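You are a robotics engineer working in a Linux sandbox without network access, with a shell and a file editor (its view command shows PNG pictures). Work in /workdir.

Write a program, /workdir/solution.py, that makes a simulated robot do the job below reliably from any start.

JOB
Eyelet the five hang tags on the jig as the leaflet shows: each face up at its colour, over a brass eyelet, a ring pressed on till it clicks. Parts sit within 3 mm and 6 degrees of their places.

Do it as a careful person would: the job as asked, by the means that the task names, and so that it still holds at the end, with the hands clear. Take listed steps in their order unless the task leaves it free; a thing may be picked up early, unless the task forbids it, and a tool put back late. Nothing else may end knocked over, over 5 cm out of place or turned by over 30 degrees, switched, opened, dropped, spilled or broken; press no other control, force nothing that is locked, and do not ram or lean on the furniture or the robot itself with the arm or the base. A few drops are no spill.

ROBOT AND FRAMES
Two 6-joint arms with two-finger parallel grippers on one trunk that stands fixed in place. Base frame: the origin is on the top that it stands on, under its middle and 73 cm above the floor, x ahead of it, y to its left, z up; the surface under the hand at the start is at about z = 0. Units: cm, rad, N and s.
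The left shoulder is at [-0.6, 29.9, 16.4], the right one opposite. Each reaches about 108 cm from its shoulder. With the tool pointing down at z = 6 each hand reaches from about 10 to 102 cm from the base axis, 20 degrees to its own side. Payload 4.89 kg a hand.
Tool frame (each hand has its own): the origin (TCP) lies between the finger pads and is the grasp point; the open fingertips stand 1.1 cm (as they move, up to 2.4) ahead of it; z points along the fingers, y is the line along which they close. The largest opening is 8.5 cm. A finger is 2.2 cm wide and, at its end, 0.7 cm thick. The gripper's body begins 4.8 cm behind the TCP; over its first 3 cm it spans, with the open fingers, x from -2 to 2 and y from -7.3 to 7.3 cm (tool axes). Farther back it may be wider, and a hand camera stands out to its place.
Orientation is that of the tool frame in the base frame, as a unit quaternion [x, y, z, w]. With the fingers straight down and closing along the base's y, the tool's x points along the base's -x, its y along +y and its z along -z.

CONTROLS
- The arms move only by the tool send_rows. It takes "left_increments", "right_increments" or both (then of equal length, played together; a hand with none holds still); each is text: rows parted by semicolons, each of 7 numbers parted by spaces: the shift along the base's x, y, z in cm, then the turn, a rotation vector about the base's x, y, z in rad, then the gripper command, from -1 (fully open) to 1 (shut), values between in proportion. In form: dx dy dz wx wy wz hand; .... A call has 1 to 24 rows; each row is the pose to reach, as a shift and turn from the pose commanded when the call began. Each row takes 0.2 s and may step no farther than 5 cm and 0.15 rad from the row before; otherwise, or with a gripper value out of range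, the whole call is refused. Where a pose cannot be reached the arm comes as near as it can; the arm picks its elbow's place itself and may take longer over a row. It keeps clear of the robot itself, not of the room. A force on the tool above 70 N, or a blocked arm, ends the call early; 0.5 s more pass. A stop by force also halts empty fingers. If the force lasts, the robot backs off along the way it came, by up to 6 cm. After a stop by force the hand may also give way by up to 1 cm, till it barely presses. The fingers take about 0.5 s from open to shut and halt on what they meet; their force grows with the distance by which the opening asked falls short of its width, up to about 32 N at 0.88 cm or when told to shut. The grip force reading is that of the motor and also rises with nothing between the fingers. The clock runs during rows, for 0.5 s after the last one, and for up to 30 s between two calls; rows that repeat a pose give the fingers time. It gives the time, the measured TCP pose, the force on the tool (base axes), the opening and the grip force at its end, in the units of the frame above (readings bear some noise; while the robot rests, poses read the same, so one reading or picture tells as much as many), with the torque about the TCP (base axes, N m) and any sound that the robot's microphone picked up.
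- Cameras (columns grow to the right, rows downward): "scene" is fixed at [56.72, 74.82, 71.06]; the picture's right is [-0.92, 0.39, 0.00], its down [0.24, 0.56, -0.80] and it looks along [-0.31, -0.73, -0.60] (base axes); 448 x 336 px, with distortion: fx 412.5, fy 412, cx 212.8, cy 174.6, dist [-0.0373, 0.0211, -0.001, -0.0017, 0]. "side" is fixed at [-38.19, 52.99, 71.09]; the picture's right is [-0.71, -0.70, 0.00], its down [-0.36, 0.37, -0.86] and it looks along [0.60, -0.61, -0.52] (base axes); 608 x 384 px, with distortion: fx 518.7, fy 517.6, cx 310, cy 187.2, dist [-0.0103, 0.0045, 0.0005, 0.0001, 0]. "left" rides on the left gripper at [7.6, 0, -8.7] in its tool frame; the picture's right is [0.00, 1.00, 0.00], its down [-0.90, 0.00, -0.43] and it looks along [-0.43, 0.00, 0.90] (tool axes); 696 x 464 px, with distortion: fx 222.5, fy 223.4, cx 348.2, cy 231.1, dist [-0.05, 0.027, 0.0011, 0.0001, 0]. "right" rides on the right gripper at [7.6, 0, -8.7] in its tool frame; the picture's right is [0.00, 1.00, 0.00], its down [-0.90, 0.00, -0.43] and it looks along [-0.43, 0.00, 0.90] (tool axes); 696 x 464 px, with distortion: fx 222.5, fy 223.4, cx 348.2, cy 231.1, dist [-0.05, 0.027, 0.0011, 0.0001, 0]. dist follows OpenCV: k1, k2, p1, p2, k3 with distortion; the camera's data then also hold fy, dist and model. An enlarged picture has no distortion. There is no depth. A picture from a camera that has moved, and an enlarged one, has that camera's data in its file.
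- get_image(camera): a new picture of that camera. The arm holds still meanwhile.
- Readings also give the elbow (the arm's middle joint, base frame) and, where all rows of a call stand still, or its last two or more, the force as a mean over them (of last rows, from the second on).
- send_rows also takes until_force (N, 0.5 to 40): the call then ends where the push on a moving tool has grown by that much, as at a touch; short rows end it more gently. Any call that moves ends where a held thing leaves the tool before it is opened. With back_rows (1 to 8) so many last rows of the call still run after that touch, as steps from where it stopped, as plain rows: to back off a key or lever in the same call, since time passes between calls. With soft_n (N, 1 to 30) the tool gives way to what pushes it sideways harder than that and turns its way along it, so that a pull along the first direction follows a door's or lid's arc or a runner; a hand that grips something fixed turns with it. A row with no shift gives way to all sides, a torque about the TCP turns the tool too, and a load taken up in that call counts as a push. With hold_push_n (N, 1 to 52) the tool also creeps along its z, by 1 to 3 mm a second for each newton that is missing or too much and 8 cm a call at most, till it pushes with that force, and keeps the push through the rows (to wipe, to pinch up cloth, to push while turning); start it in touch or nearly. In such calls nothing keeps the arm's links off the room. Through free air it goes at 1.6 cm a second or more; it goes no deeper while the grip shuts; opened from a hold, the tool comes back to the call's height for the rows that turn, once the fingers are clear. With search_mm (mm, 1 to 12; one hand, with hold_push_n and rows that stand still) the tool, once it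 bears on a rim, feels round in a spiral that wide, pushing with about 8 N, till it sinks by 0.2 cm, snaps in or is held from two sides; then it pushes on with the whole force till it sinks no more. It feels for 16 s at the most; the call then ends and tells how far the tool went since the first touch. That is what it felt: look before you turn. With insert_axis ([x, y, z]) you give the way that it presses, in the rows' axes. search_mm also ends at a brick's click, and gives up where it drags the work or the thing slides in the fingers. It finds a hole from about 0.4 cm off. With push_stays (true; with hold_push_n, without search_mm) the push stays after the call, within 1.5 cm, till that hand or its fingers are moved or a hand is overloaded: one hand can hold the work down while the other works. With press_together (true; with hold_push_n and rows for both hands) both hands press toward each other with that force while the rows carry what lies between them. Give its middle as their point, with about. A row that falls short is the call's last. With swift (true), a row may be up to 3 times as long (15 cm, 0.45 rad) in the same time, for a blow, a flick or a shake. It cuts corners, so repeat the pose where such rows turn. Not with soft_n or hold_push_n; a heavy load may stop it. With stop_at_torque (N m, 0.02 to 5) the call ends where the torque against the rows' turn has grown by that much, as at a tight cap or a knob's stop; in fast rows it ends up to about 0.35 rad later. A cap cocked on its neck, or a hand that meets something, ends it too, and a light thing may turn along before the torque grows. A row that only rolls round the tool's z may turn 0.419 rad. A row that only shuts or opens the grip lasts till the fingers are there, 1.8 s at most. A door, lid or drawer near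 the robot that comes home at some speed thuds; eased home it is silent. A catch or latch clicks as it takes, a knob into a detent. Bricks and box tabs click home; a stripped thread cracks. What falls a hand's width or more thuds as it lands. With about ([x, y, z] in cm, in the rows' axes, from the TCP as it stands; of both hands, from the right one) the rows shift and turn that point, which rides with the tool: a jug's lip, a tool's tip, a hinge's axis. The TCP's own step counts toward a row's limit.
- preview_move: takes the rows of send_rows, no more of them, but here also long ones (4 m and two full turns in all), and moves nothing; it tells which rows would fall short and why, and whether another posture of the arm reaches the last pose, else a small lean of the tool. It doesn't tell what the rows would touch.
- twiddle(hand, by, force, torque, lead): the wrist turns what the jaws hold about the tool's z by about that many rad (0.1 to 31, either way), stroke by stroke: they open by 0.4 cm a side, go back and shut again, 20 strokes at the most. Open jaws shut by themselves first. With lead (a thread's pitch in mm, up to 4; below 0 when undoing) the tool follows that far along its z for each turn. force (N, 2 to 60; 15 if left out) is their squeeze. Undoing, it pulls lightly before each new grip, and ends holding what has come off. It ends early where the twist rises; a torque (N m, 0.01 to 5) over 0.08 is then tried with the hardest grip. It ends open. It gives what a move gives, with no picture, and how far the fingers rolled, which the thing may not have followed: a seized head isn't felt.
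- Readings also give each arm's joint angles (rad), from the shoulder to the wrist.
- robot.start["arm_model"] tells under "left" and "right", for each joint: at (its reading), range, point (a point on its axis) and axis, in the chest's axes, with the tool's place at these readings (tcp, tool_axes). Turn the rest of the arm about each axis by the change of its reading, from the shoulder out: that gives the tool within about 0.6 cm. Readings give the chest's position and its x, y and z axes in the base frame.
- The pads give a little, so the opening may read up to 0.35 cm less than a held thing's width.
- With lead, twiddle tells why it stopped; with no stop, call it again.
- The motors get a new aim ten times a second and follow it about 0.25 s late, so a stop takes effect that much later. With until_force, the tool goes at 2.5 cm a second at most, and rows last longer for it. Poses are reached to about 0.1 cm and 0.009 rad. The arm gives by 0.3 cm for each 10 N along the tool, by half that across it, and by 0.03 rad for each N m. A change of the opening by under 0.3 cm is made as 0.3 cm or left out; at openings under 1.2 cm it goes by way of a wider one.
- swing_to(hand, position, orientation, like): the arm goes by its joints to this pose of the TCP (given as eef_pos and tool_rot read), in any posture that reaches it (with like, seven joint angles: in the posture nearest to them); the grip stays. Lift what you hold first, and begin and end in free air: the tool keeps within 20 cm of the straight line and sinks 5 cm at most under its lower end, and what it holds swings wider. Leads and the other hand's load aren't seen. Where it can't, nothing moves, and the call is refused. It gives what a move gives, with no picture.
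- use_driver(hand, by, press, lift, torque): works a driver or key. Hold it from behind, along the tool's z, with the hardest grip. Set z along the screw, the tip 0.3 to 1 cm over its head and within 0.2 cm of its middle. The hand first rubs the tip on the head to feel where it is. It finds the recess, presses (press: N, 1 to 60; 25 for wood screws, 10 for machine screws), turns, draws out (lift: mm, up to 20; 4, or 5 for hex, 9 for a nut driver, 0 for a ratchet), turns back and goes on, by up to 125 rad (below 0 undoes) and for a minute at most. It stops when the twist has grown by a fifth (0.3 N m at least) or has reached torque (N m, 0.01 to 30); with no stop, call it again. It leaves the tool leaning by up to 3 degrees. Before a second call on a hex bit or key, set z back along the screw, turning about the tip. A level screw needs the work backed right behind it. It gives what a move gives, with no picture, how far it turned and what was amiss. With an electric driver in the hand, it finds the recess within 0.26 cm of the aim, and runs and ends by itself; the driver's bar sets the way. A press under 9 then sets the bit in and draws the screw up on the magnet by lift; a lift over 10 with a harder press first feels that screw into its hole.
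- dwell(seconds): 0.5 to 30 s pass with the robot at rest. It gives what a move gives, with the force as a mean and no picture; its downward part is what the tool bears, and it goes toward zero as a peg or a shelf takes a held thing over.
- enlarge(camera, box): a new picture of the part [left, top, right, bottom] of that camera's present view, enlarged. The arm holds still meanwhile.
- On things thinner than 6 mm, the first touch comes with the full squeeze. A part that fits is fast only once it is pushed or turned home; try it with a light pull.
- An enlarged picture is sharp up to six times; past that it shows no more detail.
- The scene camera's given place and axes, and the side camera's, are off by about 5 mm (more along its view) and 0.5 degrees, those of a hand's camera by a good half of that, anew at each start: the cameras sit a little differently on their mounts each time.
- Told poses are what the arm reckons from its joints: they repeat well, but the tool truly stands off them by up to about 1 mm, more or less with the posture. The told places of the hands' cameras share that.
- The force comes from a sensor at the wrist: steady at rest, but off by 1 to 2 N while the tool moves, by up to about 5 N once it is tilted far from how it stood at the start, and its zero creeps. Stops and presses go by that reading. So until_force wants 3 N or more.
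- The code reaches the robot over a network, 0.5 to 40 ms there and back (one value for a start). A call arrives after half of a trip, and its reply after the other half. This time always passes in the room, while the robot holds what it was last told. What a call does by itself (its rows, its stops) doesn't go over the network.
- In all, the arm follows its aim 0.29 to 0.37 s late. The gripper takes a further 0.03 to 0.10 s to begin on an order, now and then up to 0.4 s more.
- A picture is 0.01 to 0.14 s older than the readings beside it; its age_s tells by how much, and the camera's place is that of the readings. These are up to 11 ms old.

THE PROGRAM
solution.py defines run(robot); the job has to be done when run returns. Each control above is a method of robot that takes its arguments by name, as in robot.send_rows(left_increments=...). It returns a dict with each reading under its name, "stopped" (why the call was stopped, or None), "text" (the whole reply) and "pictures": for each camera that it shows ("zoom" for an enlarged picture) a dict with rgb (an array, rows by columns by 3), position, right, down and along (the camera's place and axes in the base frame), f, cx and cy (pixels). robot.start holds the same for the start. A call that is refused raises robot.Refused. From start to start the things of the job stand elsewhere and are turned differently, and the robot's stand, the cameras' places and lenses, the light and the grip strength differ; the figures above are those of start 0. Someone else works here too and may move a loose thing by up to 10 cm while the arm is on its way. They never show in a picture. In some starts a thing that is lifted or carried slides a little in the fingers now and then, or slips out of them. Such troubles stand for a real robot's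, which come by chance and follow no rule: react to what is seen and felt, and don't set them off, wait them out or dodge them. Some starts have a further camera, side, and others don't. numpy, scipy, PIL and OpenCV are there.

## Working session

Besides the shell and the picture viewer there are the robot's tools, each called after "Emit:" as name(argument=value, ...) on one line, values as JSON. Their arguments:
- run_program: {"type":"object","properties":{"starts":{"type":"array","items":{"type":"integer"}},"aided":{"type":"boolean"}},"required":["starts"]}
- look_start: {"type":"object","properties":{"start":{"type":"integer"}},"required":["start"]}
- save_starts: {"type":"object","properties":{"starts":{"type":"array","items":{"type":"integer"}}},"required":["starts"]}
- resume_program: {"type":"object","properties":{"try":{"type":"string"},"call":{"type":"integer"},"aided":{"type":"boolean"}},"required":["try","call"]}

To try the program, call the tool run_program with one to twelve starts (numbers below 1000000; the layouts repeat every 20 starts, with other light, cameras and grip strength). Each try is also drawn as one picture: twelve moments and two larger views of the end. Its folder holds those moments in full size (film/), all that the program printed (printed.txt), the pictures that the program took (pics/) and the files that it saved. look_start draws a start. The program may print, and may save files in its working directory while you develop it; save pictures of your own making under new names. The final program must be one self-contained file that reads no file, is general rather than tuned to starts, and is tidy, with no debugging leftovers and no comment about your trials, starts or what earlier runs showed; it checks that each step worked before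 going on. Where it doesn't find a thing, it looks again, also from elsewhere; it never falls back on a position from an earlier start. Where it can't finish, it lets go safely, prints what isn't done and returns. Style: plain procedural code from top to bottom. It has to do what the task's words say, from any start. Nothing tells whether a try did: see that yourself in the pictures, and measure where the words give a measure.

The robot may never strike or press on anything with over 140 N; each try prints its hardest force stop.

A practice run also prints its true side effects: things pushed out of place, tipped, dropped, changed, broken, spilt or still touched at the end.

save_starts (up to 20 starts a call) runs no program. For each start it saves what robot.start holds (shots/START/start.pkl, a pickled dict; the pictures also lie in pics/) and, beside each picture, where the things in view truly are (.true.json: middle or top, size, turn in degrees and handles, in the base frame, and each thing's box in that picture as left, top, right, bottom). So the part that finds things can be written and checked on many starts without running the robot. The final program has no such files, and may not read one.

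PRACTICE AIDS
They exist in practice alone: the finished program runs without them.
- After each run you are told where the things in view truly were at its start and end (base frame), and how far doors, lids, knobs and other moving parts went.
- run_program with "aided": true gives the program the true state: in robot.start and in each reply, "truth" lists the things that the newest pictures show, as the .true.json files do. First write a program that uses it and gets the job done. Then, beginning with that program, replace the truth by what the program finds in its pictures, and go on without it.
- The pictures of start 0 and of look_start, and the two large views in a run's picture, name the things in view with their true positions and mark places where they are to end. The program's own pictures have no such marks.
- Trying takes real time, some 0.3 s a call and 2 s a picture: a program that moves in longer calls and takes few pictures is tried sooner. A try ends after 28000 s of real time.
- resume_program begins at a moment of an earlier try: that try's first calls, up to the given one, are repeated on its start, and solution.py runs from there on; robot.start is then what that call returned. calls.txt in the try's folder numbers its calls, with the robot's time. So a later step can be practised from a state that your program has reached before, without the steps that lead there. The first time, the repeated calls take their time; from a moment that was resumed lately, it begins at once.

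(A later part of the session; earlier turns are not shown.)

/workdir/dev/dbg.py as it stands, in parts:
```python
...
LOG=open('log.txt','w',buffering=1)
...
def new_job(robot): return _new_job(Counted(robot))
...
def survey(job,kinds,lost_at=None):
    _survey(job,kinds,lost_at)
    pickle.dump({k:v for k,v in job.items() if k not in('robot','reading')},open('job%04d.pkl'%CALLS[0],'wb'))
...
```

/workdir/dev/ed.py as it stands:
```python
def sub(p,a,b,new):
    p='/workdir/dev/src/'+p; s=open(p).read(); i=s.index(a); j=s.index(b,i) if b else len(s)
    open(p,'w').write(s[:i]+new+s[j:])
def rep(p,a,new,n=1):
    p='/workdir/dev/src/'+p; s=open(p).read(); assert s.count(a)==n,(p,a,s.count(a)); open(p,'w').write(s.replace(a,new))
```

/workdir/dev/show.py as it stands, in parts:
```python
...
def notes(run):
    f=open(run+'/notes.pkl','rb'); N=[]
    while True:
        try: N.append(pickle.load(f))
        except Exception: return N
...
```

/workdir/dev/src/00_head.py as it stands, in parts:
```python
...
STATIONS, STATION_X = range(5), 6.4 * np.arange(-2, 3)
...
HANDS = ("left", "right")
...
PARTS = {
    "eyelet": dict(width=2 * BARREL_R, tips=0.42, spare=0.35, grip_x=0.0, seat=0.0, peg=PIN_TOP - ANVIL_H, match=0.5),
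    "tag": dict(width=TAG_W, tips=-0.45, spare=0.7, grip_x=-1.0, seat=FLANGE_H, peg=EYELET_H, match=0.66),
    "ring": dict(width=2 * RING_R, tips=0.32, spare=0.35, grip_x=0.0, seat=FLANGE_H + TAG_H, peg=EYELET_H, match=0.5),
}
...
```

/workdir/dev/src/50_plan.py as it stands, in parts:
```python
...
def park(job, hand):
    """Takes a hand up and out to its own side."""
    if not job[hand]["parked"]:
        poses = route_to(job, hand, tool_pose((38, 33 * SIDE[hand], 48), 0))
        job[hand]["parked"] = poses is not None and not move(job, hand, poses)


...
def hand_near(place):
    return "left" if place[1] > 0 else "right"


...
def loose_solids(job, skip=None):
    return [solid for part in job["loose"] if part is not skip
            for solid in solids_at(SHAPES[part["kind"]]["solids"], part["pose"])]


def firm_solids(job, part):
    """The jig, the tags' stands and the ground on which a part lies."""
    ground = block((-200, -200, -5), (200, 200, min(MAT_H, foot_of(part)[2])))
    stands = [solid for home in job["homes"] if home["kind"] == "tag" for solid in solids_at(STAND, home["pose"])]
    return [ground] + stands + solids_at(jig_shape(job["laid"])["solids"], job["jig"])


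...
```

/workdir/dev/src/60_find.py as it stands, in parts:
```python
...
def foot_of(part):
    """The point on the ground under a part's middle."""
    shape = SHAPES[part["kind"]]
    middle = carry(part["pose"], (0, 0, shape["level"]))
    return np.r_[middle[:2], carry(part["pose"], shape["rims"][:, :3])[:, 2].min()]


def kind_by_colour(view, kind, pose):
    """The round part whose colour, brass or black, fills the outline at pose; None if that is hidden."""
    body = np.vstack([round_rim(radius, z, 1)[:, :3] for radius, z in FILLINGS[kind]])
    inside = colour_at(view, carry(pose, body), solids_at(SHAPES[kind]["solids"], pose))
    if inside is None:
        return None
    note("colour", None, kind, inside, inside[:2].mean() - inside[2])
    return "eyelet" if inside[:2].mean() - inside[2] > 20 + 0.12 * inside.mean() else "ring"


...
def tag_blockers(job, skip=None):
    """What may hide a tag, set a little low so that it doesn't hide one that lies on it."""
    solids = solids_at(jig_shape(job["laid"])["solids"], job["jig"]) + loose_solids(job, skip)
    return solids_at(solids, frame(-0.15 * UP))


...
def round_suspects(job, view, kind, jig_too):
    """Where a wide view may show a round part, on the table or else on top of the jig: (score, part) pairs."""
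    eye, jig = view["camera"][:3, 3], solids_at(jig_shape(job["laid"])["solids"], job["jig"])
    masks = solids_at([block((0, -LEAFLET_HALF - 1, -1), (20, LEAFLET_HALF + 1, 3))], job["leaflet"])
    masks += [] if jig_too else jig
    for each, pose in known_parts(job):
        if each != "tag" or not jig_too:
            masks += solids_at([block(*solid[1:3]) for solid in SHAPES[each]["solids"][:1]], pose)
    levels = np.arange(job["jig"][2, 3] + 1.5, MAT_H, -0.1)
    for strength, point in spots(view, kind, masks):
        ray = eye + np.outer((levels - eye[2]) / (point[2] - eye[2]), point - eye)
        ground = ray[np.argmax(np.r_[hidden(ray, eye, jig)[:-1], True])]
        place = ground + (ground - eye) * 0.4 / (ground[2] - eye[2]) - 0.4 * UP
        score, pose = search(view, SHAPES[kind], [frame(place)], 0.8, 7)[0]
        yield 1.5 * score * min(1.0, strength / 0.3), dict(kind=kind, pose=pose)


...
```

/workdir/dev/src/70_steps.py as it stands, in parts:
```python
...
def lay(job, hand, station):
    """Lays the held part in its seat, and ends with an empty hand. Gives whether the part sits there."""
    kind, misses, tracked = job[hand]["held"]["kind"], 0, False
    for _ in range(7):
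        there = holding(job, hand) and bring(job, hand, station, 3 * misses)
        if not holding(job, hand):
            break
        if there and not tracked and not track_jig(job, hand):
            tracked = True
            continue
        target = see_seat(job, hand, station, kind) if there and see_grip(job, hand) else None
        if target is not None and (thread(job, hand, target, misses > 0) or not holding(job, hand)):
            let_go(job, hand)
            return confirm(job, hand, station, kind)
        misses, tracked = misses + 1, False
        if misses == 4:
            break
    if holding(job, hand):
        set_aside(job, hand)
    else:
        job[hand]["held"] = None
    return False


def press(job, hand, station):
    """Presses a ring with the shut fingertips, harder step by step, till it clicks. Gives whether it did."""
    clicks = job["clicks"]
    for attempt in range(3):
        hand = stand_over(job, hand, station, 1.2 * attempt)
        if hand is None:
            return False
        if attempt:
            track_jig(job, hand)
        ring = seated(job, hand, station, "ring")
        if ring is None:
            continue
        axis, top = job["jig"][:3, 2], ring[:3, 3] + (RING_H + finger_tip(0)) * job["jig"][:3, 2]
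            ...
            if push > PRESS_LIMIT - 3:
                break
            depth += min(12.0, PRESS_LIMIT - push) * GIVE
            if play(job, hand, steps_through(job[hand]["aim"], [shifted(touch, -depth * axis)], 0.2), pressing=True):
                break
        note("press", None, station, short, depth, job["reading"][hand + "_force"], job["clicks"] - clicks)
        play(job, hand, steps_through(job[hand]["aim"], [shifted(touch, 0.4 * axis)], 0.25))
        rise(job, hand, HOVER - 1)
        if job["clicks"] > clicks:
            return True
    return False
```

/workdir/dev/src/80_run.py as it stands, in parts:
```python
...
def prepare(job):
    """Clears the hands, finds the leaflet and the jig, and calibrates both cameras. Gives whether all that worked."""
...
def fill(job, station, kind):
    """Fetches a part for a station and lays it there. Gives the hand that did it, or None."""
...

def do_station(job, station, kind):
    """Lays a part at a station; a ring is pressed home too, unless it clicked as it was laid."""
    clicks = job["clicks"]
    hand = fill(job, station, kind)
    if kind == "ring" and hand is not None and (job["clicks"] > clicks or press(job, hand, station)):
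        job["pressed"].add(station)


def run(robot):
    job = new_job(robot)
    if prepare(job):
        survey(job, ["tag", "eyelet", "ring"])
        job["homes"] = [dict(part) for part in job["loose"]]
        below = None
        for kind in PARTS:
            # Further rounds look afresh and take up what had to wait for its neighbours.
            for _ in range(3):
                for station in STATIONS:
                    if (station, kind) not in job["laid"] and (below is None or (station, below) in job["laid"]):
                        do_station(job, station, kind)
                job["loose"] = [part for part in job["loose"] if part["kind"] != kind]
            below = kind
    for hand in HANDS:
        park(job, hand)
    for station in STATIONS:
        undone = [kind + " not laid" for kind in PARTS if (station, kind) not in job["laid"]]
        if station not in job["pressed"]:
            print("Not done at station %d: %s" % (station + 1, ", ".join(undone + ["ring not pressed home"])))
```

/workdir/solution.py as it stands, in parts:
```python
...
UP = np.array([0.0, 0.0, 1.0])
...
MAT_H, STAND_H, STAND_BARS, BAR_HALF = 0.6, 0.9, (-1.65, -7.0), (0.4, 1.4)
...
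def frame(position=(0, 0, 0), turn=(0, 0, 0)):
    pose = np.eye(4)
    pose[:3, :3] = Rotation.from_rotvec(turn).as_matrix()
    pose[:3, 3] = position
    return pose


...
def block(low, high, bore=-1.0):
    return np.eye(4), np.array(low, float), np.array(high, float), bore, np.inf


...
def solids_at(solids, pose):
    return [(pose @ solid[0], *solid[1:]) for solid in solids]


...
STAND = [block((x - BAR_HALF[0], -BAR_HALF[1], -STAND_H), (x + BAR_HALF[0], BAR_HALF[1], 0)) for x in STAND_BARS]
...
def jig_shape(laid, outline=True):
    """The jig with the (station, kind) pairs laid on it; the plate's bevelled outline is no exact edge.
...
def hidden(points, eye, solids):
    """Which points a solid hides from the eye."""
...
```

```bash
cd /workdir; python3 - <<'E'
exec(open('dev/ed.py').read())
rep('70_steps.py','''    clicks = job["clicks"]
    for attempt in range(3):
''','''    clicks, seen = job["clicks"], False
    for attempt in range(3):
''')
rep('70_steps.py','''            continue
        axis, top = job["jig"]''','''            continue
        seen = True
        axis, top = job["jig"]''')
rep('70_steps.py','''        if job["clicks"] > clicks:
            return True
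    return False
''','''        if job["clicks"] > clicks:
            return True
    if not seen:
        job["laid"].discard((station, "ring"))
    return False
''')
sub('80_run.py','def do_station',None,'''def do_station(job, station, kind):
    """Lays a part at a station, unless it is there; a ring is pressed home too, unless it clicked as it was laid."""
    clicks = job["clicks"]
    hand = hand_near(job["jig"][:3, 3]) if (station, kind) in job["laid"] else fill(job, station, kind)
    if kind == "ring" and hand is not None and (job["clicks"] > clicks or press(job, hand, station)):
        job["pressed"].add(station)


def run(robot):
    job = new_job(robot)
    if prepare(job):
        survey(job, ["tag", "eyelet", "ring"])
        job["homes"] = [dict(part) for part in job["loose"]]
        below = None
        for kind in PARTS:
            # Further rounds look afresh and take up what is still undone.
            for _ in range(3):
                for station in STATIONS:
                    if station not in job["pressed"] and (below is None or (station, below) in job["laid"]):
                        do_station(job, station, kind)
                job["loose"] = [part for part in job["loose"] if part["kind"] != kind]
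            below = kind
    for hand in HANDS:
        park(job, hand)
    for station in STATIONS:
        undone = [kind + " not laid" for kind in PARTS if (station, kind) not in job["laid"]]
        if station not in job["pressed"]:
            print("Not done at station %d: %s" % (station + 1, ", ".join(undone + ["ring not pressed home"])))
''')
E
cat > dev/deaf.py <<'E'


# ---- practice only: the first call of press at two stations fails on purpose
ONCE=set()
_press=press
def press(job,hand,station):
    if station in (1,3) and station not in ONCE:
        ONCE.add(station)
        if station==3: job['laid'].discard((station,'ring'))
        print('   FAILED ON PURPOSE',station,file=LOG); return False
    return _press(job,hand,station)
E
bash dev/build.sh dev/dbg.py dev/deaf.py
```

```text
1750 solution.py
```

Emit:
run_program(starts=[320,323])

```text
start 320: the program ran to its end; ended at 743 s after 548 calls; force stops 0; side effects: none; picture: runs/027_start320/film.png
truly, at the start (base frame, cm): eyelet jig middle [26.7, 0.7, 2.3], turned 41.0 degrees; brass eyelet middle [23.8, -18.6, 1.2], turned 43.0 degrees; red hang tag middle [23.8, 28.2, 1.6], turned -87.0 degrees; brass eyelet middle [16.3, -23.6, 1.2], turned 29.0 degrees; yellow hang tag middle [36.8, 21.0, 1.6], turned -92.0 degrees; brass eyelet middle [17.2, -36.1, 1.2], turned 40.0 degrees; green hang tag middle [23.8, 35.4, 1.6], turned -88.0 degrees; brass eyelet middle [26.3, -22.5, 1.2], turned -90.0 degrees; blue hang tag middle [23.8, 21.0, 1.6], turned -93.0 degrees; brass eyelet middle [26.6, -32.7, 1.2], turned -49.0 degrees; white hang tag middle [36.8, 28.2, 1.6], turned -89.0 degrees; black snap ring middle [29.9, -18.4, 1.1], turned 82.0 degrees; black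 snap ring middle [32.3, -28.0, 1.1], turned -90.0 degrees; black snap ring middle [32.7, -39.4, 1.1], turned -7.0 degrees; black snap ring middle [41.6, -21.8, 1.1], turned -16.0 degrees; black snap ring middle [42.2, -29.4, 1.1], turned -73.0 degrees
truly, at the end (base frame, cm): eyelet jig middle [26.7, 0.7, 2.3], turned 41.0 degrees; brass eyelet middle [24.2, 3.6, 3.6], turned 84.0 degrees; red hang tag middle [16.8, -7.3, 3.3], turned 41.0 degrees; brass eyelet middle [14.5, -4.7, 3.6], turned 70.0 degrees; yellow hang tag middle [21.6, -3.1, 3.3], turned 41.0 degrees; brass eyelet middle [19.4, -0.6, 3.6], turned 83.0 degrees; green hang tag middle [26.4, 1.1, 3.3], turned 41.0 degrees; brass eyelet middle [33.9, 12.0, 3.6], turned -76.0 degrees; blue hang tag middle [31.3, 5.2, 3.3], turned 41.0 degrees; brass eyelet middle [29.0, 7.8, 3.6], turned 16.0 degrees; white hang tag middle [36.2, 9.4, 3.3], turned 41.0 degrees; black snap ring middle [19.4, -0.6, 3.9], turned 124.0 degrees; black snap ring middle [33.9, 12.0, 3.9], turned -50.0 degrees; black snap ring middle [14.5, -4.7, 3.9], turned 78.0 degrees; black snap ring middle [24.2, 3.6, 3.9], turned 48.0 degrees; black snap ring middle [29.0, 7.8, 3.9], turned -15.0 degrees

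start 323: the program ran to its end; ended at 772 s after 597 calls; force stops 0; side effects: none; picture: runs/027_start323/film.png
truly, at the start (base frame, cm): eyelet jig middle [27.2, 4.5, 2.1], turned 146.0 degrees; brass eyelet middle [23.2, -17.4, 1.2], turned -20.0 degrees; red hang tag middle [28.8, 33.2, 1.6], turned -87.0 degrees; brass eyelet middle [15.0, -14.9, 0.6], turned 124.0 degrees; yellow hang tag middle [41.8, 26.0, 1.6], turned -92.0 degrees; brass eyelet middle [24.3, -30.2, 1.2], turned -99.0 degrees; green hang tag middle [28.8, 40.4, 1.6], turned -88.0 degrees; brass eyelet middle [31.3, -17.5, 1.2], turned -90.0 degrees; blue hang tag middle [28.8, 26.0, 1.6], turned -93.0 degrees; brass eyelet middle [29.2, -24.8, 1.2], turned 162.0 degrees; white hang tag middle [41.8, 33.2, 1.6], turned -89.0 degrees; black snap ring middle [37.3, -17.5, 1.1], turned -90.0 degrees; black snap ring middle [37.3, -23.0, 1.1], turned -90.0 degrees; black snap ring middle [36.2, -36.9, 0.8], turned 119.0 degrees; black snap ring middle [42.8, -17.5, 1.1], turned -90.0 degrees; black snap ring middle [43.2, -23.9, 1.1], turned -100.0 degrees
truly, at the end (base frame, cm): eyelet jig middle [27.2, 4.5, 2.1], turned 146.0 degrees; brass eyelet middle [25.0, 1.4, 3.5], turned 14.0 degrees; red hang tag middle [37.5, -3.0, 3.3], turned 146.0 degrees; brass eyelet middle [35.6, -5.8, 3.6], turned 115.0 degrees; yellow hang tag middle [32.2, 0.6, 3.2], turned 146.0 degrees; brass eyelet middle [19.7, 4.9, 3.4], turned -62.0 degrees; green hang tag middle [26.9, 4.2, 3.2], turned 145.0 degrees; brass eyelet middle [30.3, -2.3, 3.5], turned -80.0 degrees; blue hang tag middle [21.6, 7.8, 3.1], turned 146.0 degrees; brass eyelet middle [14.4, 8.6, 3.3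], turned -143.0 degrees; white hang tag middle [16.2, 11.4, 3.0], turned 146.0 degrees; black snap ring middle [30.3, -2.3, 3.8], turned -79.0 degrees; black snap ring middle [35.6, -5.8, 3.9], turned -48.0 degrees; black snap ring middle [25.0, 1.4, 3.7], turned -120.0 degrees; black snap ring middle [14.4, 8.6, 3.6], turned -56.0 degrees; black snap ring middle [19.7, 4.9, 3.6], turned -57.0 degrees
```

```bash
cd /workdir; for s in 320 323; do echo == $s; awk '/FAILED ON PURPOSE 1/{f=1} f' runs/027_start$s/log.txt | grep "^[<>] \(fill\|press\|lay\|take\|survey\)\|FAILED\|^press\|snap\|left the tool" | cut -c1-130; cat runs/027_start$s/printed.txt; done
```

```text
== 320
   FAILED ON PURPOSE 1
> fill 2 ring
> take <[ 41.65 -21.74   0.64] [ 0. -0. -0.]> right
< take True c369
> lay right 2
< lay True c380
< fill right c380
> press right 2
   c391 t530.6 r n2 [24.13  3.74  5.42] err [0.   0.04 1.23] F [-5.7, -7.2, 31.8] w 0.0 32.3 {'pressing': True}  {'heard': 'snap'}
press  2 0.010 1.440 [-5.700 -7.200 31.800] 1
< press True c393
> fill 3 ring
> take <[ 42.25 -29.34   0.61] [-0. -0. -0.]> right
< take True c402
> lay right 3
< lay True c413
< fill right c413
   FAILED ON PURPOSE 3
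> fill 4 ring
> take <[ 32.33 -27.9    0.69] [-0.  0.  0.]> right
< take True c422
> lay right 4
< lay True c433
< fill right c433
> press right 4
   c442 t599.7 r n2 [33.89 12.1   6.14] err [0.01 0.01 0.58] F [-2.9, -2.9, 14.6] w 0.0 31.8 {'pressing': True}  {'heard': 'snap'}
press  4 -0.022 0.720 [-2.900 -2.900 14.600] 1
< press True c444
> press left 1
   c458 t624.4 l n2 [19.42 -0.57  5.37] err [-0.   -0.02  1.17] F [-5.5, 7.9, 33.7] w 0.0 31.7 {'pressing': True}  {'heard': 'snap
press  1 -0.038 1.440 [-5.500 7.900 33.700] 1
< press True c460
> fill 3 ring
> survey [ring] None
< survey None c501
> survey [ring] [28.915 -3.475  3.153]
< survey None c511
> take <[28.97  7.99  3.55] [ 0. -0. -0.]> left
< take True c523
> lay left 3
< lay True c534
< fill left c534
> press left 3
   c544 t735.8 l n2 [29.05  7.82  5.74] err [ 0.03 -0.05  0.91] F [-3.8, 4.4, 24.7] w 0.0 32.0 {'pressing': True}  {'heard': 'snap
press  3 0.019 1.080 [-3.800 4.400 24.700] 1
< press True c546
== 323
   FAILED ON PURPOSE 1
> fill 2 ring
> take <[ 36.2  -36.61   0.51] [ 0.313 -0.01  -0.002]> right
< take True c400
> lay right 2
< lay True c412
< fill right c412
> press right 2
   c422 t565.2 r n2 [25.01  1.49  5.59] err [-0.02  0.03  0.91] F [-2.7, -5.2, 24.6] w 0.0 28.7 {'pressing': True}  {'heard': 'sna
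press  2 0.001 1.080 [-2.700 -5.200 24.600] 1
< press True c424
> fill 3 ring
> take <[ 43.25 -23.8    0.63] [ 0. -0. -0.]> right
< take True c433
> lay right 3
< lay True c444
< fill right c444
   FAILED ON PURPOSE 3
> fill 4 ring
> take <[ 42.85 -17.39   0.62] [ 0. -0. -0.]> right
< take True c453
> lay right 4
< lay True c464
< fill right c464
> press right 4
   c475 t634.0 r n2 [14.33  8.6   5.08] err [-0.05  0.06  1.1 ] F [-5.4, -5.3, 27.7] w 0.0 28.7 {'pressing': True}  {'heard': 'sna
press  4 -0.047 1.440 [-5.400 -5.300 27.700] 1
< press True c477
> press left 1
   c490 t657.9 l n2 [30.2  -2.16  5.67] err [ 0.05 -0.09  0.94] F [-4.7, 6.2, 24.9] w 0.0 28.8 {'pressing': True}  {'heard': 'snap
press  1 -0.011 1.080 [-4.700 6.200 24.900] 1
< press True c492
> fill 3 ring
> survey [ring] None
< survey None c533
> take <[25.59 25.66  1.75] [ 0.007 -1.545  0.007]> left
< take False c539
> survey [ring] [25.589 25.66   1.748]
< survey None c564
> take <[19.71  5.1   3.37] [ 0. -0. -0.]> left
< take True c573
> lay left 3
< lay True c584
< fill left c584
> press left 3
   c593 t764.5 l n2 [19.55  5.    5.92] err [ 0.05 -0.05  0.54] F [-3.5, 4.5, 19.5] w 0.0 29.0 {'pressing': True}  {'heard': 'snap
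press  3 0.006 0.720 [-3.500 4.500 19.500] 1
< press True c595
```

```bash
cd /workdir; for s in 320 323; do echo == $s; awk '/FAILED ON PURPOSE 3/{f=1} f' runs/027_start$s/log.txt | awk '/> survey/{f=1} f' | grep -v "^suspects\|preview no" | awk '/> lay/{exit} {print}' | grep -v "^   c.*err.*w 8.5" | cut -c1-170 | awk '!/^ring/ || $3>0.5'; done
```

```text
== 320
> survey [ring] None
ring v122 0.576 <[ 20.21 -13.22   3.11] [-1.16  -1.076 -0.059]>
colour  ring [145.047  40.215  35.404] 57.226788
ring v129 0.729 <[19.86 20.72  1.65] [-0.001  1.602  0.001]>
colour  ring [110.314  72.188  32.632] 58.61917
ring v130 0.710 <[20.62 35.24  1.72] [ 0.012 -1.577  0.012]>
colour  ring [94.102 68.122 52.043] 29.069447
ring v131 0.712 <[20.64 27.91  1.76] [ 0.005 -1.569  0.005]>
colour  ring [90.812 67.429 42.309] 36.811214
ring v135 0.620 <[29.5  -4.16  3.23] [-1.21  -1.124 -0.061]>
colour  ring [116.785 118.551  97.213] 20.454414
< survey None c501
> push_clear <[28.92 -3.47  3.15] [ 1.611 -0.065  1.19 ]>
pushes  [[1.925 right [28.532 -6.372  4.586] [0.383 1.45  0.   ]] [2.051 right [31.612 -4.45   4.619] [-1.45   0.383  0.   ]] [2.222 right [28.532 -6.372  4.586] [0.383 1
   c503 t677.2 r n14 [28.53 -6.37  9.59] err [-0.   -0.01  0.  ] F [0.0, 0.3, 0.0] w 0.0 34.3   
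   c504 t679.3 r n5 [28.53 -6.37  6.59] err [-0.    0.01 -0.01] F [-0.3, -0.1, 0.0] w 0.0 33.8 {'until_force': 6.0}  
   c505 t683.0 r n15 [28.53 -6.37  4.59] err [0.05 0.02 0.03] F [-0.6, 0.1, 0.3] w 0.0 33.6 {'until_force': 3.0}  
   c506 t685.1 r n7 [28.92 -4.92  4.65] err [-0.05  0.    0.01] F [-0.2, 0.0, -0.3] w 0.0 33.5 {'until_force': 5.0}  
   c507 t686.8 r n5 [28.9  -4.92  9.65] err [-0.01  0.01  0.03] F [-0.1, 0.1, -0.4] w 0.0 34.1   
< push_clear None c507
> survey [ring] [28.915 -3.475  3.153]
ring v137 0.725 <[28.97  7.99  3.55] [ 0. -0. -0.]>
colour  ring [49.613 42.485 39.71 ] 6.3385773
< survey None c511
> take <[28.97  7.99  3.55] [ 0. -0. -0.]> left
   c517 t703.6 l n18 [28.97  7.99 11.29] err [0.   0.04 0.02] F [0.5, 0.7, -0.1] w 4.21 0.1   
ring v138 0.706 <[29.05  7.85  3.5 ] [0. 0. 0.]>
colour  ring [19.523 20.363 17.805] 2.1379852
grip plan ring cost 0.00 sink 0.00 part in tool <[-0.    0.    2.75] [-1.202 -2.902  0.   ]>
   c519 t704.9 l n2 [29.05  7.85  9.24] err [ 0.03 -0.01  0.02] F [-0.4, 0.6, 0.1] w 3.2 0.0   
   c520 t706.5 l n3 [29.05  7.85  7.74] err [ 0.05 -0.03  0.04] F [-0.6, 0.2, -0.4] w 3.2 0.1 {'until_force': 6.0}  
   c521 t709.5 l n12 [29.05  7.85  6.24] err [ 0.01  0.01 -0.02] F [0.0, 0.7, -0.2] w 3.2 0.1 {'until_force': 4.0}  
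   c522 t711.7 l n3 [29.05  7.85  6.24] err [-0.01  0.01 -0.01] F [-0.3, 0.5, -0.4] w 2.18 41.3   
   c523 t713.4 l n5 [29.05  7.85 11.24] err [-0.04  0.    0.03] F [0.4, 0.2, -0.7] w 2.18 41.0   
< take True c523
== 323
> survey [ring] None
ring v123 0.665 <[31.02 40.12  1.8 ] [ 0.005 -1.632  0.005]>
colour  ring [62.278 41.857  9.739] 42.3285
ring v127 0.575 <[25.7  26.35  1.47] [-0.001 -1.459 -0.001]>
colour  ring [105.702  84.237  54.328] 40.641113
ring v133 0.536 <[25.28 11.65  3.1 ] [-1.277  0.8   -0.055]>
ring v137 0.522 <[42.92 33.65  1.52] [-0.    1.05  0.  ]>
ring v138 0.663 <[31.11 33.46  1.71] [ 0.003 -1.675  0.003]>
colour  ring [95.324 68.1   26.665] 55.047222
ring v140 0.638 <[25.59 25.66  1.75] [ 0.007 -1.545  0.007]>
colour  ring [ 97.794 106.789  92.106] 10.185402
< survey None c533
> take <[25.59 25.66  1.75] [ 0.007 -1.545  0.007]> left
   c538 t713.8 l n19 [25.14 25.66  8.89] err [ 0.01 -0.05  0.02] F [0.1, 0.2, 0.9] w 3.65 0.1   
ring v141 0.588 <[25.65 25.48  1.68] [ 0.002 -1.726  0.002]>
colour  ring [85.209 60.437 21.105] 51.718174
< take False c539
> survey [ring] [25.589 25.66   1.748]
ring v144 0.689 <[25.63 33.    1.73] [ 0.003 -1.648  0.003]>
colour  ring [67.654 45.998 12.545] 44.281036
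ring v146 0.609 <[25.61 40.15  1.73] [-0.001 -1.644 -0.001]>
colour  ring [83.332 59.978 26.25 ] 45.40558
ring v152 0.654 <[42.77 33.    1.54] [ 0.001  1.017 -0.   ]>
colour  ring [95.696 79.303 50.195] 37.305027
ring v153 0.659 <[30.98 40.17  1.73] [ 0.003 -1.625  0.003]>
colour  ring [62.457 41.82   8.435] 43.703915
ring v155 0.683 <[30.99 32.95  1.96] [ 0.004 -1.625  0.004]>
colour  ring [57.948 40.412 10.659] 38.520443
ring v156 0.672 <[30.13 25.91  1.74] [-0.006  1.517  0.006]>
colour  ring [114.194  92.279  59.766] 43.469994
ring v157 0.651 <[42.77 26.47  1.59] [-0.004  1.017  0.002]>
colour  ring [90.951 76.185 51.095] 32.472744
ring v159 0.691 <[19.71  5.1   3.37] [ 0. -0. -0.]>
colour  ring [25.44  23.51  23.142] 1.3331928
< survey None c564
> take <[19.71  5.1   3.37] [ 0. -0. -0.]> left
   c567 t733.9 l n11 [19.71  5.1  11.11] err [-0.03  0.04 -0.04] F [0.4, 0.1, 0.5] w 4.22 0.1   
ring v160 0.676 <[19.63  5.06  3.34] [-0. -0. -0.]>
colour  ring [32.088 30.67  33.426] -2.0477924
grip plan ring cost 0.00 sink 0.00 part in tool <[-0.    0.    2.75] [-1.202 -2.902  0.   ]>
   c569 t735.2 l n2 [19.63  5.06  9.09] err [ 0.01 -0.02 -0.01] F [0.2, 0.1, 0.8] w 3.19 0.0   
   c570 t736.7 l n3 [19.63  5.06  7.59] err [ 0.03 -0.01 -0.01] F [-0.1, 0.1, 0.6] w 3.19 0.1 {'until_force': 6.0}  
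   c571 t739.6 l n11 [19.63  5.06  6.09] err [ 0.03 -0.01  0.05] F [0.4, -0.2, 0.6] w 3.19 0.2 {'until_force': 4.0}  
   c572 t741.1 l n3 [19.64  5.06  6.11] err [ 0.01 -0.01  0.05] F [0.2, -0.3, 0.9] w 2.09 38.9   
   c573 t742.7 l n5 [19.63  5.06 11.09] err [-0.02  0.07 -0.03] F [0.2, -0.1, 0.6] w 2.09 38.4   
< take True c573
```

```bash
cd /workdir; python3 - <<'E'
import pickle,glob,numpy as np
np.set_printoptions(precision=2,suppress=True,linewidth=200)
R=[]
for f in sorted(glob.glob('runs/01[789]_*/notes.pkl')+glob.glob('runs/02*/notes.pkl')):
    last=None
    with open(f,'rb') as h:
        while True:
            try: what,v,a=pickle.load(h)
            except EOFError: break
            if what=='colour':
                c=a[1]; brass=c[:2].mean()-c[2]>20+0.12*c.mean()
                if a[0]=='ring' and not brass: R.append((float(c.mean()),f.split('/')[1],last[0],last[1],round(last[2][0],2),last[2][1][:3,3],round(float(np.arccos(last[2][1][2,2])),2),c))
            else: last=(what,v,a)
print(len(R),np.percentile([r[0] for r in R],[0,5,50,90,95,99,100]))
for r in sorted(R,key=lambda r:-r[0])[:28]: print(round(r[0]),*r[1:])
print('overturned')
for r in R:
    if r[6]>0.7: print(round(r[0]),*r[1:])
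E
```

```text
1010 [  2.31   5.2   13.61  36.71  48.62  74.99 176.88]
177 023_start215 ring 17 0.76 [29.61 11.12  1.75] 1.01 [175.66 172.93 182.04]
122 021_start200 ring 266 0.6 [ 32.67 -39.24   0.1 ] 0.0 [130.74 120.03 116.4 ]
111 027_start320 ring 135 0.62 [29.5  -4.16  3.23] 1.65 [116.78 118.55  97.21]
105 026_start312 ring 95 0.66 [ 36.78 -28.29   0.69] 0.31 [109.47 106.   100.3 ]
99 027_start323 ring 140 0.64 [25.59 25.66  1.75] 1.55 [ 97.79 106.79  92.11]
99 017_start111 ring 24 0.81 [ 31.55 -19.87   0.77] 0.0 [ 97.05  98.18 100.47]
97 018_start111 ring 24 0.81 [ 31.56 -19.87   0.76] 0.0 [95.44 96.41 99.07]
90 021_start203 ring 141 0.72 [ 36.69 -31.73   0.56] 0.0 [97.16 91.83 82.03]
86 021_start200 ring 28 0.78 [ 29.92 -18.46   0.76] 0.0 [92.4  84.58 81.21]
78 025_start300 ring 28 0.77 [ 29.74 -18.56   0.79] 0.0 [87.26 75.12 70.15]
75 025_start307 ring 23 0.72 [ 30.29 -22.54   0.92] 0.0 [84.06 75.15 65.99]
74 017_start107 ring 24 0.67 [ 30.59 -22.41   0.48] 0.22 [74.82 77.61 70.21]
74 018_start114 ring 28 0.82 [ 32.75 -21.3    0.74] 0.0 [87.31 72.5  62.23]
73 022_start206 ring 22 0.77 [ 32.26 -22.49   0.72] 0.0 [77.9  75.37 66.2 ]
73 021_start201 ring 128 0.66 [ 30.23 -35.1    0.66] 0.34 [72.73 72.99 73.55]
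72 024_start206 ring 23 0.79 [ 32.27 -22.52   0.74] 0.0 [76.29 74.46 64.59]
70 021_start200 ring 24 0.79 [ 32.33 -28.     0.63] 0.0 [75.43 68.58 65.83]
70 018_start119 ring 27 0.77 [ 32.27 -22.48   0.8 ] 0.0 [72.61 69.65 67.03]
69 027_start320 ring 29 0.76 [ 29.93 -18.36   0.87] 0.0 [78.98 69.25 59.84]
68 026_start318 ring 31 0.76 [ 32.29 -22.64   0.88] 0.0 [73.84 68.74 60.65]
68 023_start206 ring 22 0.76 [ 32.25 -22.51   0.82] 0.0 [72.08 69.76 60.8 ]
66 018_start118 ring 29 0.75 [ 32.31 -22.5    0.83] 0.0 [70.98 66.01 60.  ]
65 026_start314 ring 29 0.83 [ 32.81 -21.21   0.84] 0.0 [69.19 64.78 62.27]
64 025_start301 ring 24 0.79 [ 32.22 -22.49   0.83] 0.0 [67.85 63.17 61.94]
64 020_start114 ring 26 0.81 [ 32.74 -21.3    0.82] 0.0 [75.92 62.78 53.45]
63 026_start310 ring 30 0.78 [ 31.08 -25.12   0.77] 0.15 [76.92 62.08 50.55]
63 018_start108 ring 23 0.75 [ 32.27 -22.53   0.61] 0.0 [71.05 62.52 54.1 ]
62 021_start203 ring 131 0.76 [ 42.46 -17.27   0.07] 0.15 [68.7  63.52 53.75]
overturned
177 023_start215 ring 17 0.76 [29.61 11.12  1.75] 1.01 [175.66 172.93 182.04]
111 027_start320 ring 135 0.62 [29.5  -4.16  3.23] 1.65 [116.78 118.55  97.21]
99 027_start323 ring 140 0.64 [25.59 25.66  1.75] 1.55 [ 97.79 106.79  92.11]
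```

```bash
cd /workdir; python3 - <<'E'
exec(open('dev/ed.py').read())
rep('50_plan.py','''def firm_solids(job, part):
    """The jig, the tags' stands and the ground on which a part lies."""
    ground = block((-200, -200, -5), (200, 200, min(MAT_H, foot_of(part)[2])))
    stands = [solid for home in job["homes"] if home["kind"] == "tag" for solid in solids_at(STAND, home["pose"])]
    return [ground] + stands + solids_at(jig_shape(job["laid"])["solids"], job["jig"])
''','''def jig_solids(job):
    return solids_at(jig_shape(job["laid"])["solids"], job["jig"])


def stand_solids(job):
    return [solid for home in job["homes"] if home["kind"] == "tag" for solid in solids_at(STAND, home["pose"])]


def firm_solids(job, part):
    """The jig, the tags' stands and the ground on which a part lies."""
    ground = block((-200, -200, -5), (200, 200, min(MAT_H, foot_of(part)[2])))
    return [ground] + stand_solids(job) + jig_solids(job)
''')
rep('60_find.py','''    solids = solids_at(jig_shape(job["laid"])["solids"], job["jig"]) + loose_solids(job, skip)
    return solids_at(solids, frame(-0.15 * UP))
''','''    return solids_at(jig_solids(job) + loose_solids(job, skip), frame(-0.15 * UP))
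''')
rep('60_find.py','''view["camera"][:3, 3], solids_at(jig_shape(job["laid"])["solids"], job["jig"])
''','''view["camera"][:3, 3], jig_solids(job)
''')
rep('60_find.py','''    masks += [] if jig_too else jig
''','''    masks += stand_solids(job) + ([] if jig_too else jig)
''')
rep('60_find.py','''fills the outline at pose; None if that is hidden."""''','''fills the outline at pose; None if neither is seen there."""''')
rep('60_find.py','''    return "eyelet" if inside[:2].mean() - inside[2] > 20 + 0.12 * inside.mean() else "ring"
''','''    if inside[:2].mean() - inside[2] > 20 + 0.12 * inside.mean():
        return "eyelet"
    # A ring that lies flat may glare, but one on its side looks dark.
    return "ring" if abs(pose[2, 2]) > 0.75 or inside.mean() < 85 else None
''')
E
bash dev/build.sh dev/dbg.py dev/drop.py; sed -i 's/^DROP_P=.*/DROP_P=dict(eyelet=0.4,tag=0.0,ring=0.8)/' solution.py; grep -n "^DROP_P" solution.py
```

```text
1779 solution.py
1754:DROP_P=dict(eyelet=0.4,tag=0.0,ring=0.8)
```

Emit:
run_program(starts=[324,327,329,335])

```text
start 324: the program ran to its end; ended at 729 s after 554 calls; force stops 0; side effects: none; picture: runs/028_start324/film.png
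truly, at the start (base frame, cm): eyelet jig middle [29.6, 9.0, 2.3], turned -90.0 degrees; brass eyelet middle [12.9, -8.3, 0.6], turned -155.0 degrees; red hang tag middle [28.8, 38.2, 1.6], turned -87.0 degrees; brass eyelet middle [20.3, -21.2, 1.0], turned 144.0 degrees; yellow hang tag middle [41.8, 31.0, 1.6], turned -92.0 degrees; brass eyelet middle [29.7, -27.4, 1.2], turned -95.0 degrees; green hang tag middle [28.8, 45.4, 1.6], turned -88.0 degrees; brass eyelet middle [31.3, -12.5, 1.2], turned -90.0 degrees; blue hang tag middle [28.8, 31.0, 1.6], turned -93.0 degrees; brass eyelet middle [31.3, -18.0, 1.2], turned -90.0 degrees; white hang tag middle [41.8, 38.2, 1.6], turned -89.0 degrees; black snap ring middle [37.3, -12.5, 1.1], turned -90.0 degrees; black snap ring middle [37.3, -18.0, 1.1], turned -90.0 degrees; black snap ring middle [35.4, -22.8, 1.1], turned -69.0 degrees; black snap ring middle [42.3, -5.1, 1.1], turned -124.0 degrees; black snap ring middle [45.2, -15.1, 1.1], turned 76.0 degrees
truly, at the end (base frame, cm): eyelet jig middle [29.6, 9.0, 2.3], turned -90.0 degrees; brass eyelet middle [33.4, 21.8, 3.6], turned -153.0 degrees; red hang tag middle [30.1, 21.8, 3.3], turned -90.0 degrees; brass eyelet middle [33.4, 15.5, 3.6], turned 168.0 degrees; yellow hang tag middle [30.0, 15.4, 3.3], turned -90.0 degrees; brass eyelet middle [33.4, -3.8, 3.6], turned -54.0 degrees; green hang tag middle [30.0, 9.0, 3.3], turned -90.0 degrees; brass eyelet middle [33.5, 9.0, 3.6], turned -68.0 degrees; blue hang tag middle [30.0, 2.7, 3.3], turned -90.0 degrees; brass eyelet middle [33.4, 2.6, 3.6], turned -68.0 degrees; white hang tag middle [29.9, -3.7, 3.3], turned -90.0 degrees; black snap ring middle [33.4, 15.5, 3.9], turned -56.0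 degrees; black snap ring middle [33.5, 9.0, 3.9], turned 90.0 degrees; black snap ring middle [33.4, 21.8, 3.9], turned -48.0 degrees; black snap ring middle [33.4, -3.8, 3.9], turned -101.0 degrees; black snap ring middle [33.4, 2.6, 3.9], turned 99.0 degrees

start 327: the program ran to its end; ended at 689 s after 512 calls; force stops 0; side effects: none; picture: runs/028_start327/film.png
truly, at the start (base frame, cm): eyelet jig middle [24.3, -8.4, 2.1], turned 174.0 degrees; brass eyelet middle [10.4, -19.5, 0.6], turned -89.0 degrees; red hang tag middle [23.8, 28.2, 1.6], turned -87.0 degrees; brass eyelet middle [8.8, -29.5, 0.6], turned 117.0 degrees; yellow hang tag middle [36.8, 21.0, 1.6], turned -92.0 degrees; brass eyelet middle [4.6, -29.6, 0.6], turned 92.0 degrees; green hang tag middle [23.8, 35.4, 1.6], turned -88.0 degrees; brass eyelet middle [26.3, -22.5, 1.2], turned -90.0 degrees; blue hang tag middle [23.8, 21.0, 1.6], turned -93.0 degrees; brass eyelet middle [26.3, -28.0, 1.2], turned -90.0 degrees; white hang tag middle [36.8, 28.2, 1.6], turned -89.0 degrees; black snap ring middle [30.4, -22.5, 1.1], turned 150.0 degrees; black snap ring middle [31.0, -29.1, 1.1], turned 125.0 degrees; black snap ring middle [32.0, -35.9, 1.1], turned 91.0 degrees; black snap ring middle [40.7, -20.5, 1.1], turned 33.0 degrees; black snap ring middle [36.7, -27.0, 1.1], turned 86.0 degrees
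truly, at the end (base frame, cm): eyelet jig middle [24.3, -8.4, 2.1], turned 174.0 degrees; brass eyelet middle [30.3, -12.9, 3.5], turned -95.0 degrees; red hang tag middle [37.0, -10.1, 3.3], turned 174.0 degrees; brass eyelet middle [36.6, -13.6, 3.6], turned 70.0 degrees; yellow hang tag middle [30.6, -9.6, 3.2], turned 174.0 degrees; brass eyelet middle [14.7, -22.4, 0.8], turned 101.0 degrees; green hang tag middle [24.4, -8.8, 3.2], turned 174.0 degrees; brass eyelet middle [24.0, -12.2, 3.5], turned -75.0 degrees; blue hang tag middle [18.0, -8.0, 3.1], turned 174.0 degrees; brass eyelet middle [17.6, -11.4, 3.4], turned -52.0 degrees; white hang tag middle [36.8, 28.2, 1.6], turned -89.0 degrees; black snap ring middle [36.6, -13.6, 3.9], turned 169.0 degrees; black snap ring middle [23.9, -12.2, 3.7], turned 162.0 degrees; black snap ring middle [30.3, -12.9, 3.8], turned 152.0 degrees; black snap ring middle [40.7, -20.5, 1.1], turned 33.0 degrees; black snap ring middle [17.6, -11.4, 3.7], turned 125.0 degrees
Not done at station 5: eyelet not laid, tag not laid, ring not laid, ring not pressed home

start 329: the program ran to its end; ended at 809 s after 624 calls; force stops 0; side effects: none; picture: runs/028_start329/film.png
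truly, at the start (base frame, cm): eyelet jig middle [27.3, -11.0, 2.1], turned -26.0 degrees; brass eyelet middle [25.7, -34.1, 1.2], turned -93.0 degrees; red hang tag middle [28.8, 18.2, 1.6], turned -87.0 degrees; brass eyelet middle [21.4, -38.5, 1.2], turned -98.0 degrees; yellow hang tag middle [41.8, 11.0, 1.6], turned -92.0 degrees; brass eyelet middle [22.7, -56.8, 0.6], turned -57.0 degrees; green hang tag middle [28.8, 25.4, 1.6], turned -88.0 degrees; brass eyelet middle [31.3, -32.5, 1.2], turned -90.0 degrees; blue hang tag middle [28.8, 11.0, 1.6], turned -93.0 degrees; brass eyelet middle [32.2, -41.1, 1.2], turned 65.0 degrees; white hang tag middle [41.8, 18.2, 1.6], turned -89.0 degrees; black snap ring middle [37.3, -32.5, 1.1], turned -90.0 degrees; black snap ring middle [37.3, -38.0, 1.1], turned -90.0 degrees; black snap ring middle [35.1, -46.6, 1.1], turned 89.0 degrees; black snap ring middle [41.5, -29.4, 1.1], turned -146.0 degrees; black snap ring middle [43.7, -36.8, 1.1], turned -163.0 degrees
truly, at the end (base frame, cm): eyelet jig middle [27.3, -11.0, 2.1], turned -26.0 degrees; brass eyelet middle [40.5, -13.2, 3.6], turned -51.0 degrees; red hang tag middle [16.1, -5.0, 3.0], turned -26.0 degrees; brass eyelet middle [17.5, -1.9, 3.4], turned -34.0 degrees; yellow hang tag middle [21.8, -7.8, 3.1], turned -26.0 degrees; brass eyelet middle [29.0, -7.6, 3.5], turned 53.0 degrees; green hang tag middle [27.5, -10.6, 3.2], turned -26.0 degrees; brass eyelet middle [34.8, -10.4, 3.6], turned -49.0 degrees; blue hang tag middle [33.2, -13.5, 3.2], turned -26.0 degrees; brass eyelet middle [23.3, -4.8, 3.4], turned 164.0 degrees; white hang tag middle [39.0, -16.4, 3.3], turned -27.0 degrees; black snap ring middle [17.5, -1.9, 3.6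], turned -21.0 degrees; black snap ring middle [23.3, -4.8, 3.7], turned -32.0 degrees; black snap ring middle [40.5, -13.2, 3.9], turned 151.0 degrees; black snap ring middle [29.0, -7.6, 3.8], turned -110.0 degrees; black snap ring middle [34.7, -10.4, 3.8], turned -102.0 degrees

start 335: the program ran to its end; ended at 866 s after 646 calls; force stops 0; side effects: none; picture: runs/028_start335/film.png
truly, at the start (base frame, cm): eyelet jig middle [24.6, -6.0, 2.3], turned -90.0 degrees; brass eyelet middle [20.8, -27.5, 1.2], turned -90.0 degrees; red hang tag middle [23.8, 23.2, 1.6], turned -87.0 degrees; brass eyelet middle [20.8, -33.0, 1.2], turned -90.0 degrees; yellow hang tag middle [36.8, 16.0, 1.6], turned -92.0 degrees; brass eyelet middle [16.6, -37.6, 1.2], turned -19.0 degrees; green hang tag middle [23.8, 30.4, 1.6], turned -88.0 degrees; brass eyelet middle [24.8, -25.9, 1.2], turned 26.0 degrees; blue hang tag middle [23.8, 16.0, 1.6], turned -93.0 degrees; brass eyelet middle [26.3, -33.0, 1.2], turned -90.0 degrees; white hang tag middle [36.8, 23.2, 1.6], turned -89.0 degrees; black snap ring middle [32.3, -27.5, 1.1], turned -90.0 degrees; black snap ring middle [32.3, -33.0, 1.1], turned -90.0 degrees; black snap ring middle [29.4, -45.6, 1.1], turned 135.0 degrees; black snap ring middle [36.4, -29.3, 1.1], turned 83.0 degrees; black snap ring middle [40.9, -34.0, 1.1], turned 42.0 degrees
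truly, at the end (base frame, cm): eyelet jig middle [24.6, -6.0, 2.3], turned -90.0 degrees; brass eyelet middle [28.4, -12.4, 3.6], turned -94.0 degrees; red hang tag middle [25.0, 6.9, 3.3], turned -90.0 degrees; brass eyelet middle [28.4, -6.0, 3.6], turned -113.0 degrees; yellow hang tag middle [25.0, 0.5, 3.3], turned -90.0 degrees; brass eyelet middle [28.4, 6.9, 3.6], turned 32.0 degrees; green hang tag middle [25.1, -6.0, 3.3], turned -90.0 degrees; brass eyelet middle [28.4, -18.8, 3.6], turned 2.0 degrees; blue hang tag middle [25.0, -12.3, 3.3], turned -90.0 degrees; brass eyelet middle [28.4, 0.4, 3.6], turned -23.0 degrees; white hang tag middle [25.0, -18.7, 3.3], turned -90.0 degrees; black snap ring middle [28.4, -6.0, 3.9], turned -45.0 degrees; black snap ring middle [28.4, 0.4, 3.9], turned -16.0 degrees; black snap ring middle [28.4, 6.9, 3.9], turned -88.0 degrees; black snap ring middle [28.4, -12.4, 3.9], turned 109.0 degrees; black snap ring middle [28.4, -18.8, 3.9], turned 64.0 degrees
```

```bash
cd /workdir; awk '/> fill 0 eyelet/{f=1} /> fill 0 tag/{exit} f' runs/028_start327/log.txt | grep -v "preview no" | grep "^[<>]\|DROPPED\|^eyelet\|^colour\|^pushes\|^suspects\|stopped" | cut -c1-200 | tail -90
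```

```text
> push_clear <[ 15.34 -22.18   1.25] [ 0.473 -1.952 -0.082]>
pushes  []
< push_clear None c251
> push_clear <[ 15.34 -22.18   1.25] [ 0.473 -1.952 -0.082]>
pushes  []
< push_clear None c251
> push_clear <[ 15.34 -22.18   1.25] [ 0.473 -1.952 -0.082]>
pushes  []
< push_clear None c251
> push_clear <[ 15.34 -22.18   1.25] [ 0.473 -1.952 -0.082]>
pushes  []
< push_clear None c251
> push_clear <[ 15.34 -22.18   1.25] [ 0.473 -1.952 -0.082]>
pushes  []
< push_clear None c251
> push_clear <[ 15.34 -22.18   1.25] [ 0.473 -1.952 -0.082]>
pushes  []
< push_clear None c251
> push_clear <[ 15.34 -22.18   1.25] [ 0.473 -1.952 -0.082]>
pushes  []
< push_clear None c251
> push_clear <[ 15.34 -22.18   1.25] [ 0.473 -1.952 -0.082]>
pushes  []
< push_clear None c251
> push_clear <[ 15.34 -22.18   1.25] [ 0.473 -1.952 -0.082]>
pushes  []
< push_clear None c251
> push_clear <[ 15.34 -22.18   1.25] [ 0.473 -1.952 -0.082]>
pushes  []
< push_clear None c251
> push_clear <[ 15.34 -22.18   1.25] [ 0.473 -1.952 -0.082]>
pushes  []
< push_clear None c251
> push_clear <[ 15.34 -22.18   1.25] [ 0.473 -1.952 -0.082]>
pushes  []
< push_clear None c251
< fill None c251
> fill 4 eyelet
> survey [eyelet] None
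suspects v071 eyelet [[0.45 [39.263 -4.797  2.295]] [0.44 [40.215 21.162  0.695]] [0.360 [33.227 -4.207  2.195]] [0.35 [23.366 27.843  0.695]] [0.32 [27.376 28.86   0.695]] [0.22 [23.297 29.717  0.695
suspects v072 eyelet [[0.490 [32.766 -4.491  2.195]] [0.48 [38.799 -5.278  2.295]]]
eyelet v073 0.406 <[32.51 -4.78  3.28] [ 2.232 -0.048 -0.081]>
eyelet v074 0.234 <[39.85 -6.28  2.25] [-0.002 -0.05   0.   ]>
suspects v075 eyelet [[0.830 [ 15.255 -22.106   0.695]] [0.61 [38.519 -4.733  2.295]] [0.480 [32.507 -3.997  2.195]]]
eyelet v076 0.676 <[ 15.32 -22.21   1.24] [ 0.477 -1.951 -0.074]>
colour  eyelet [76.15  64.997  3.479] 67.09497
< survey None c267
> push_clear <[ 15.32 -22.21   1.24] [ 0.477 -1.951 -0.074]>
pushes  []
< push_clear None c267
> push_clear <[ 15.32 -22.21   1.24] [ 0.477 -1.951 -0.074]>
pushes  []
< push_clear None c267
> push_clear <[ 15.32 -22.21   1.24] [ 0.477 -1.951 -0.074]>
pushes  []
< push_clear None c267
> push_clear <[ 15.32 -22.21   1.24] [ 0.477 -1.951 -0.074]>
pushes  []
< push_clear None c267
> push_clear <[ 15.32 -22.21   1.24] [ 0.477 -1.951 -0.074]>
pushes  []
< push_clear None c267
> push_clear <[ 15.32 -22.21   1.24] [ 0.477 -1.951 -0.074]>
pushes  []
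< push_clear None c267
> push_clear <[ 15.32 -22.21   1.24] [ 0.477 -1.951 -0.074]>
pushes  []
< push_clear None c267
> push_clear <[ 15.32 -22.21   1.24] [ 0.477 -1.951 -0.074]>
pushes  []
< push_clear None c267
> push_clear <[ 15.32 -22.21   1.24] [ 0.477 -1.951 -0.074]>
pushes  []
< push_clear None c267
> push_clear <[ 15.32 -22.21   1.24] [ 0.477 -1.951 -0.074]>
pushes  []
< push_clear None c267
> push_clear <[ 15.32 -22.21   1.24] [ 0.477 -1.951 -0.074]>
pushes  []
< push_clear None c267
> push_clear <[ 15.32 -22.21   1.24] [ 0.477 -1.951 -0.074]>
pushes  []
< push_clear None c267
> push_clear <[ 15.32 -22.21   1.24] [ 0.477 -1.951 -0.074]>
pushes  []
< push_clear None c267
> push_clear <[ 15.32 -22.21   1.24] [ 0.477 -1.951 -0.074]>
pushes  []
< push_clear None c267
< fill None c267
```

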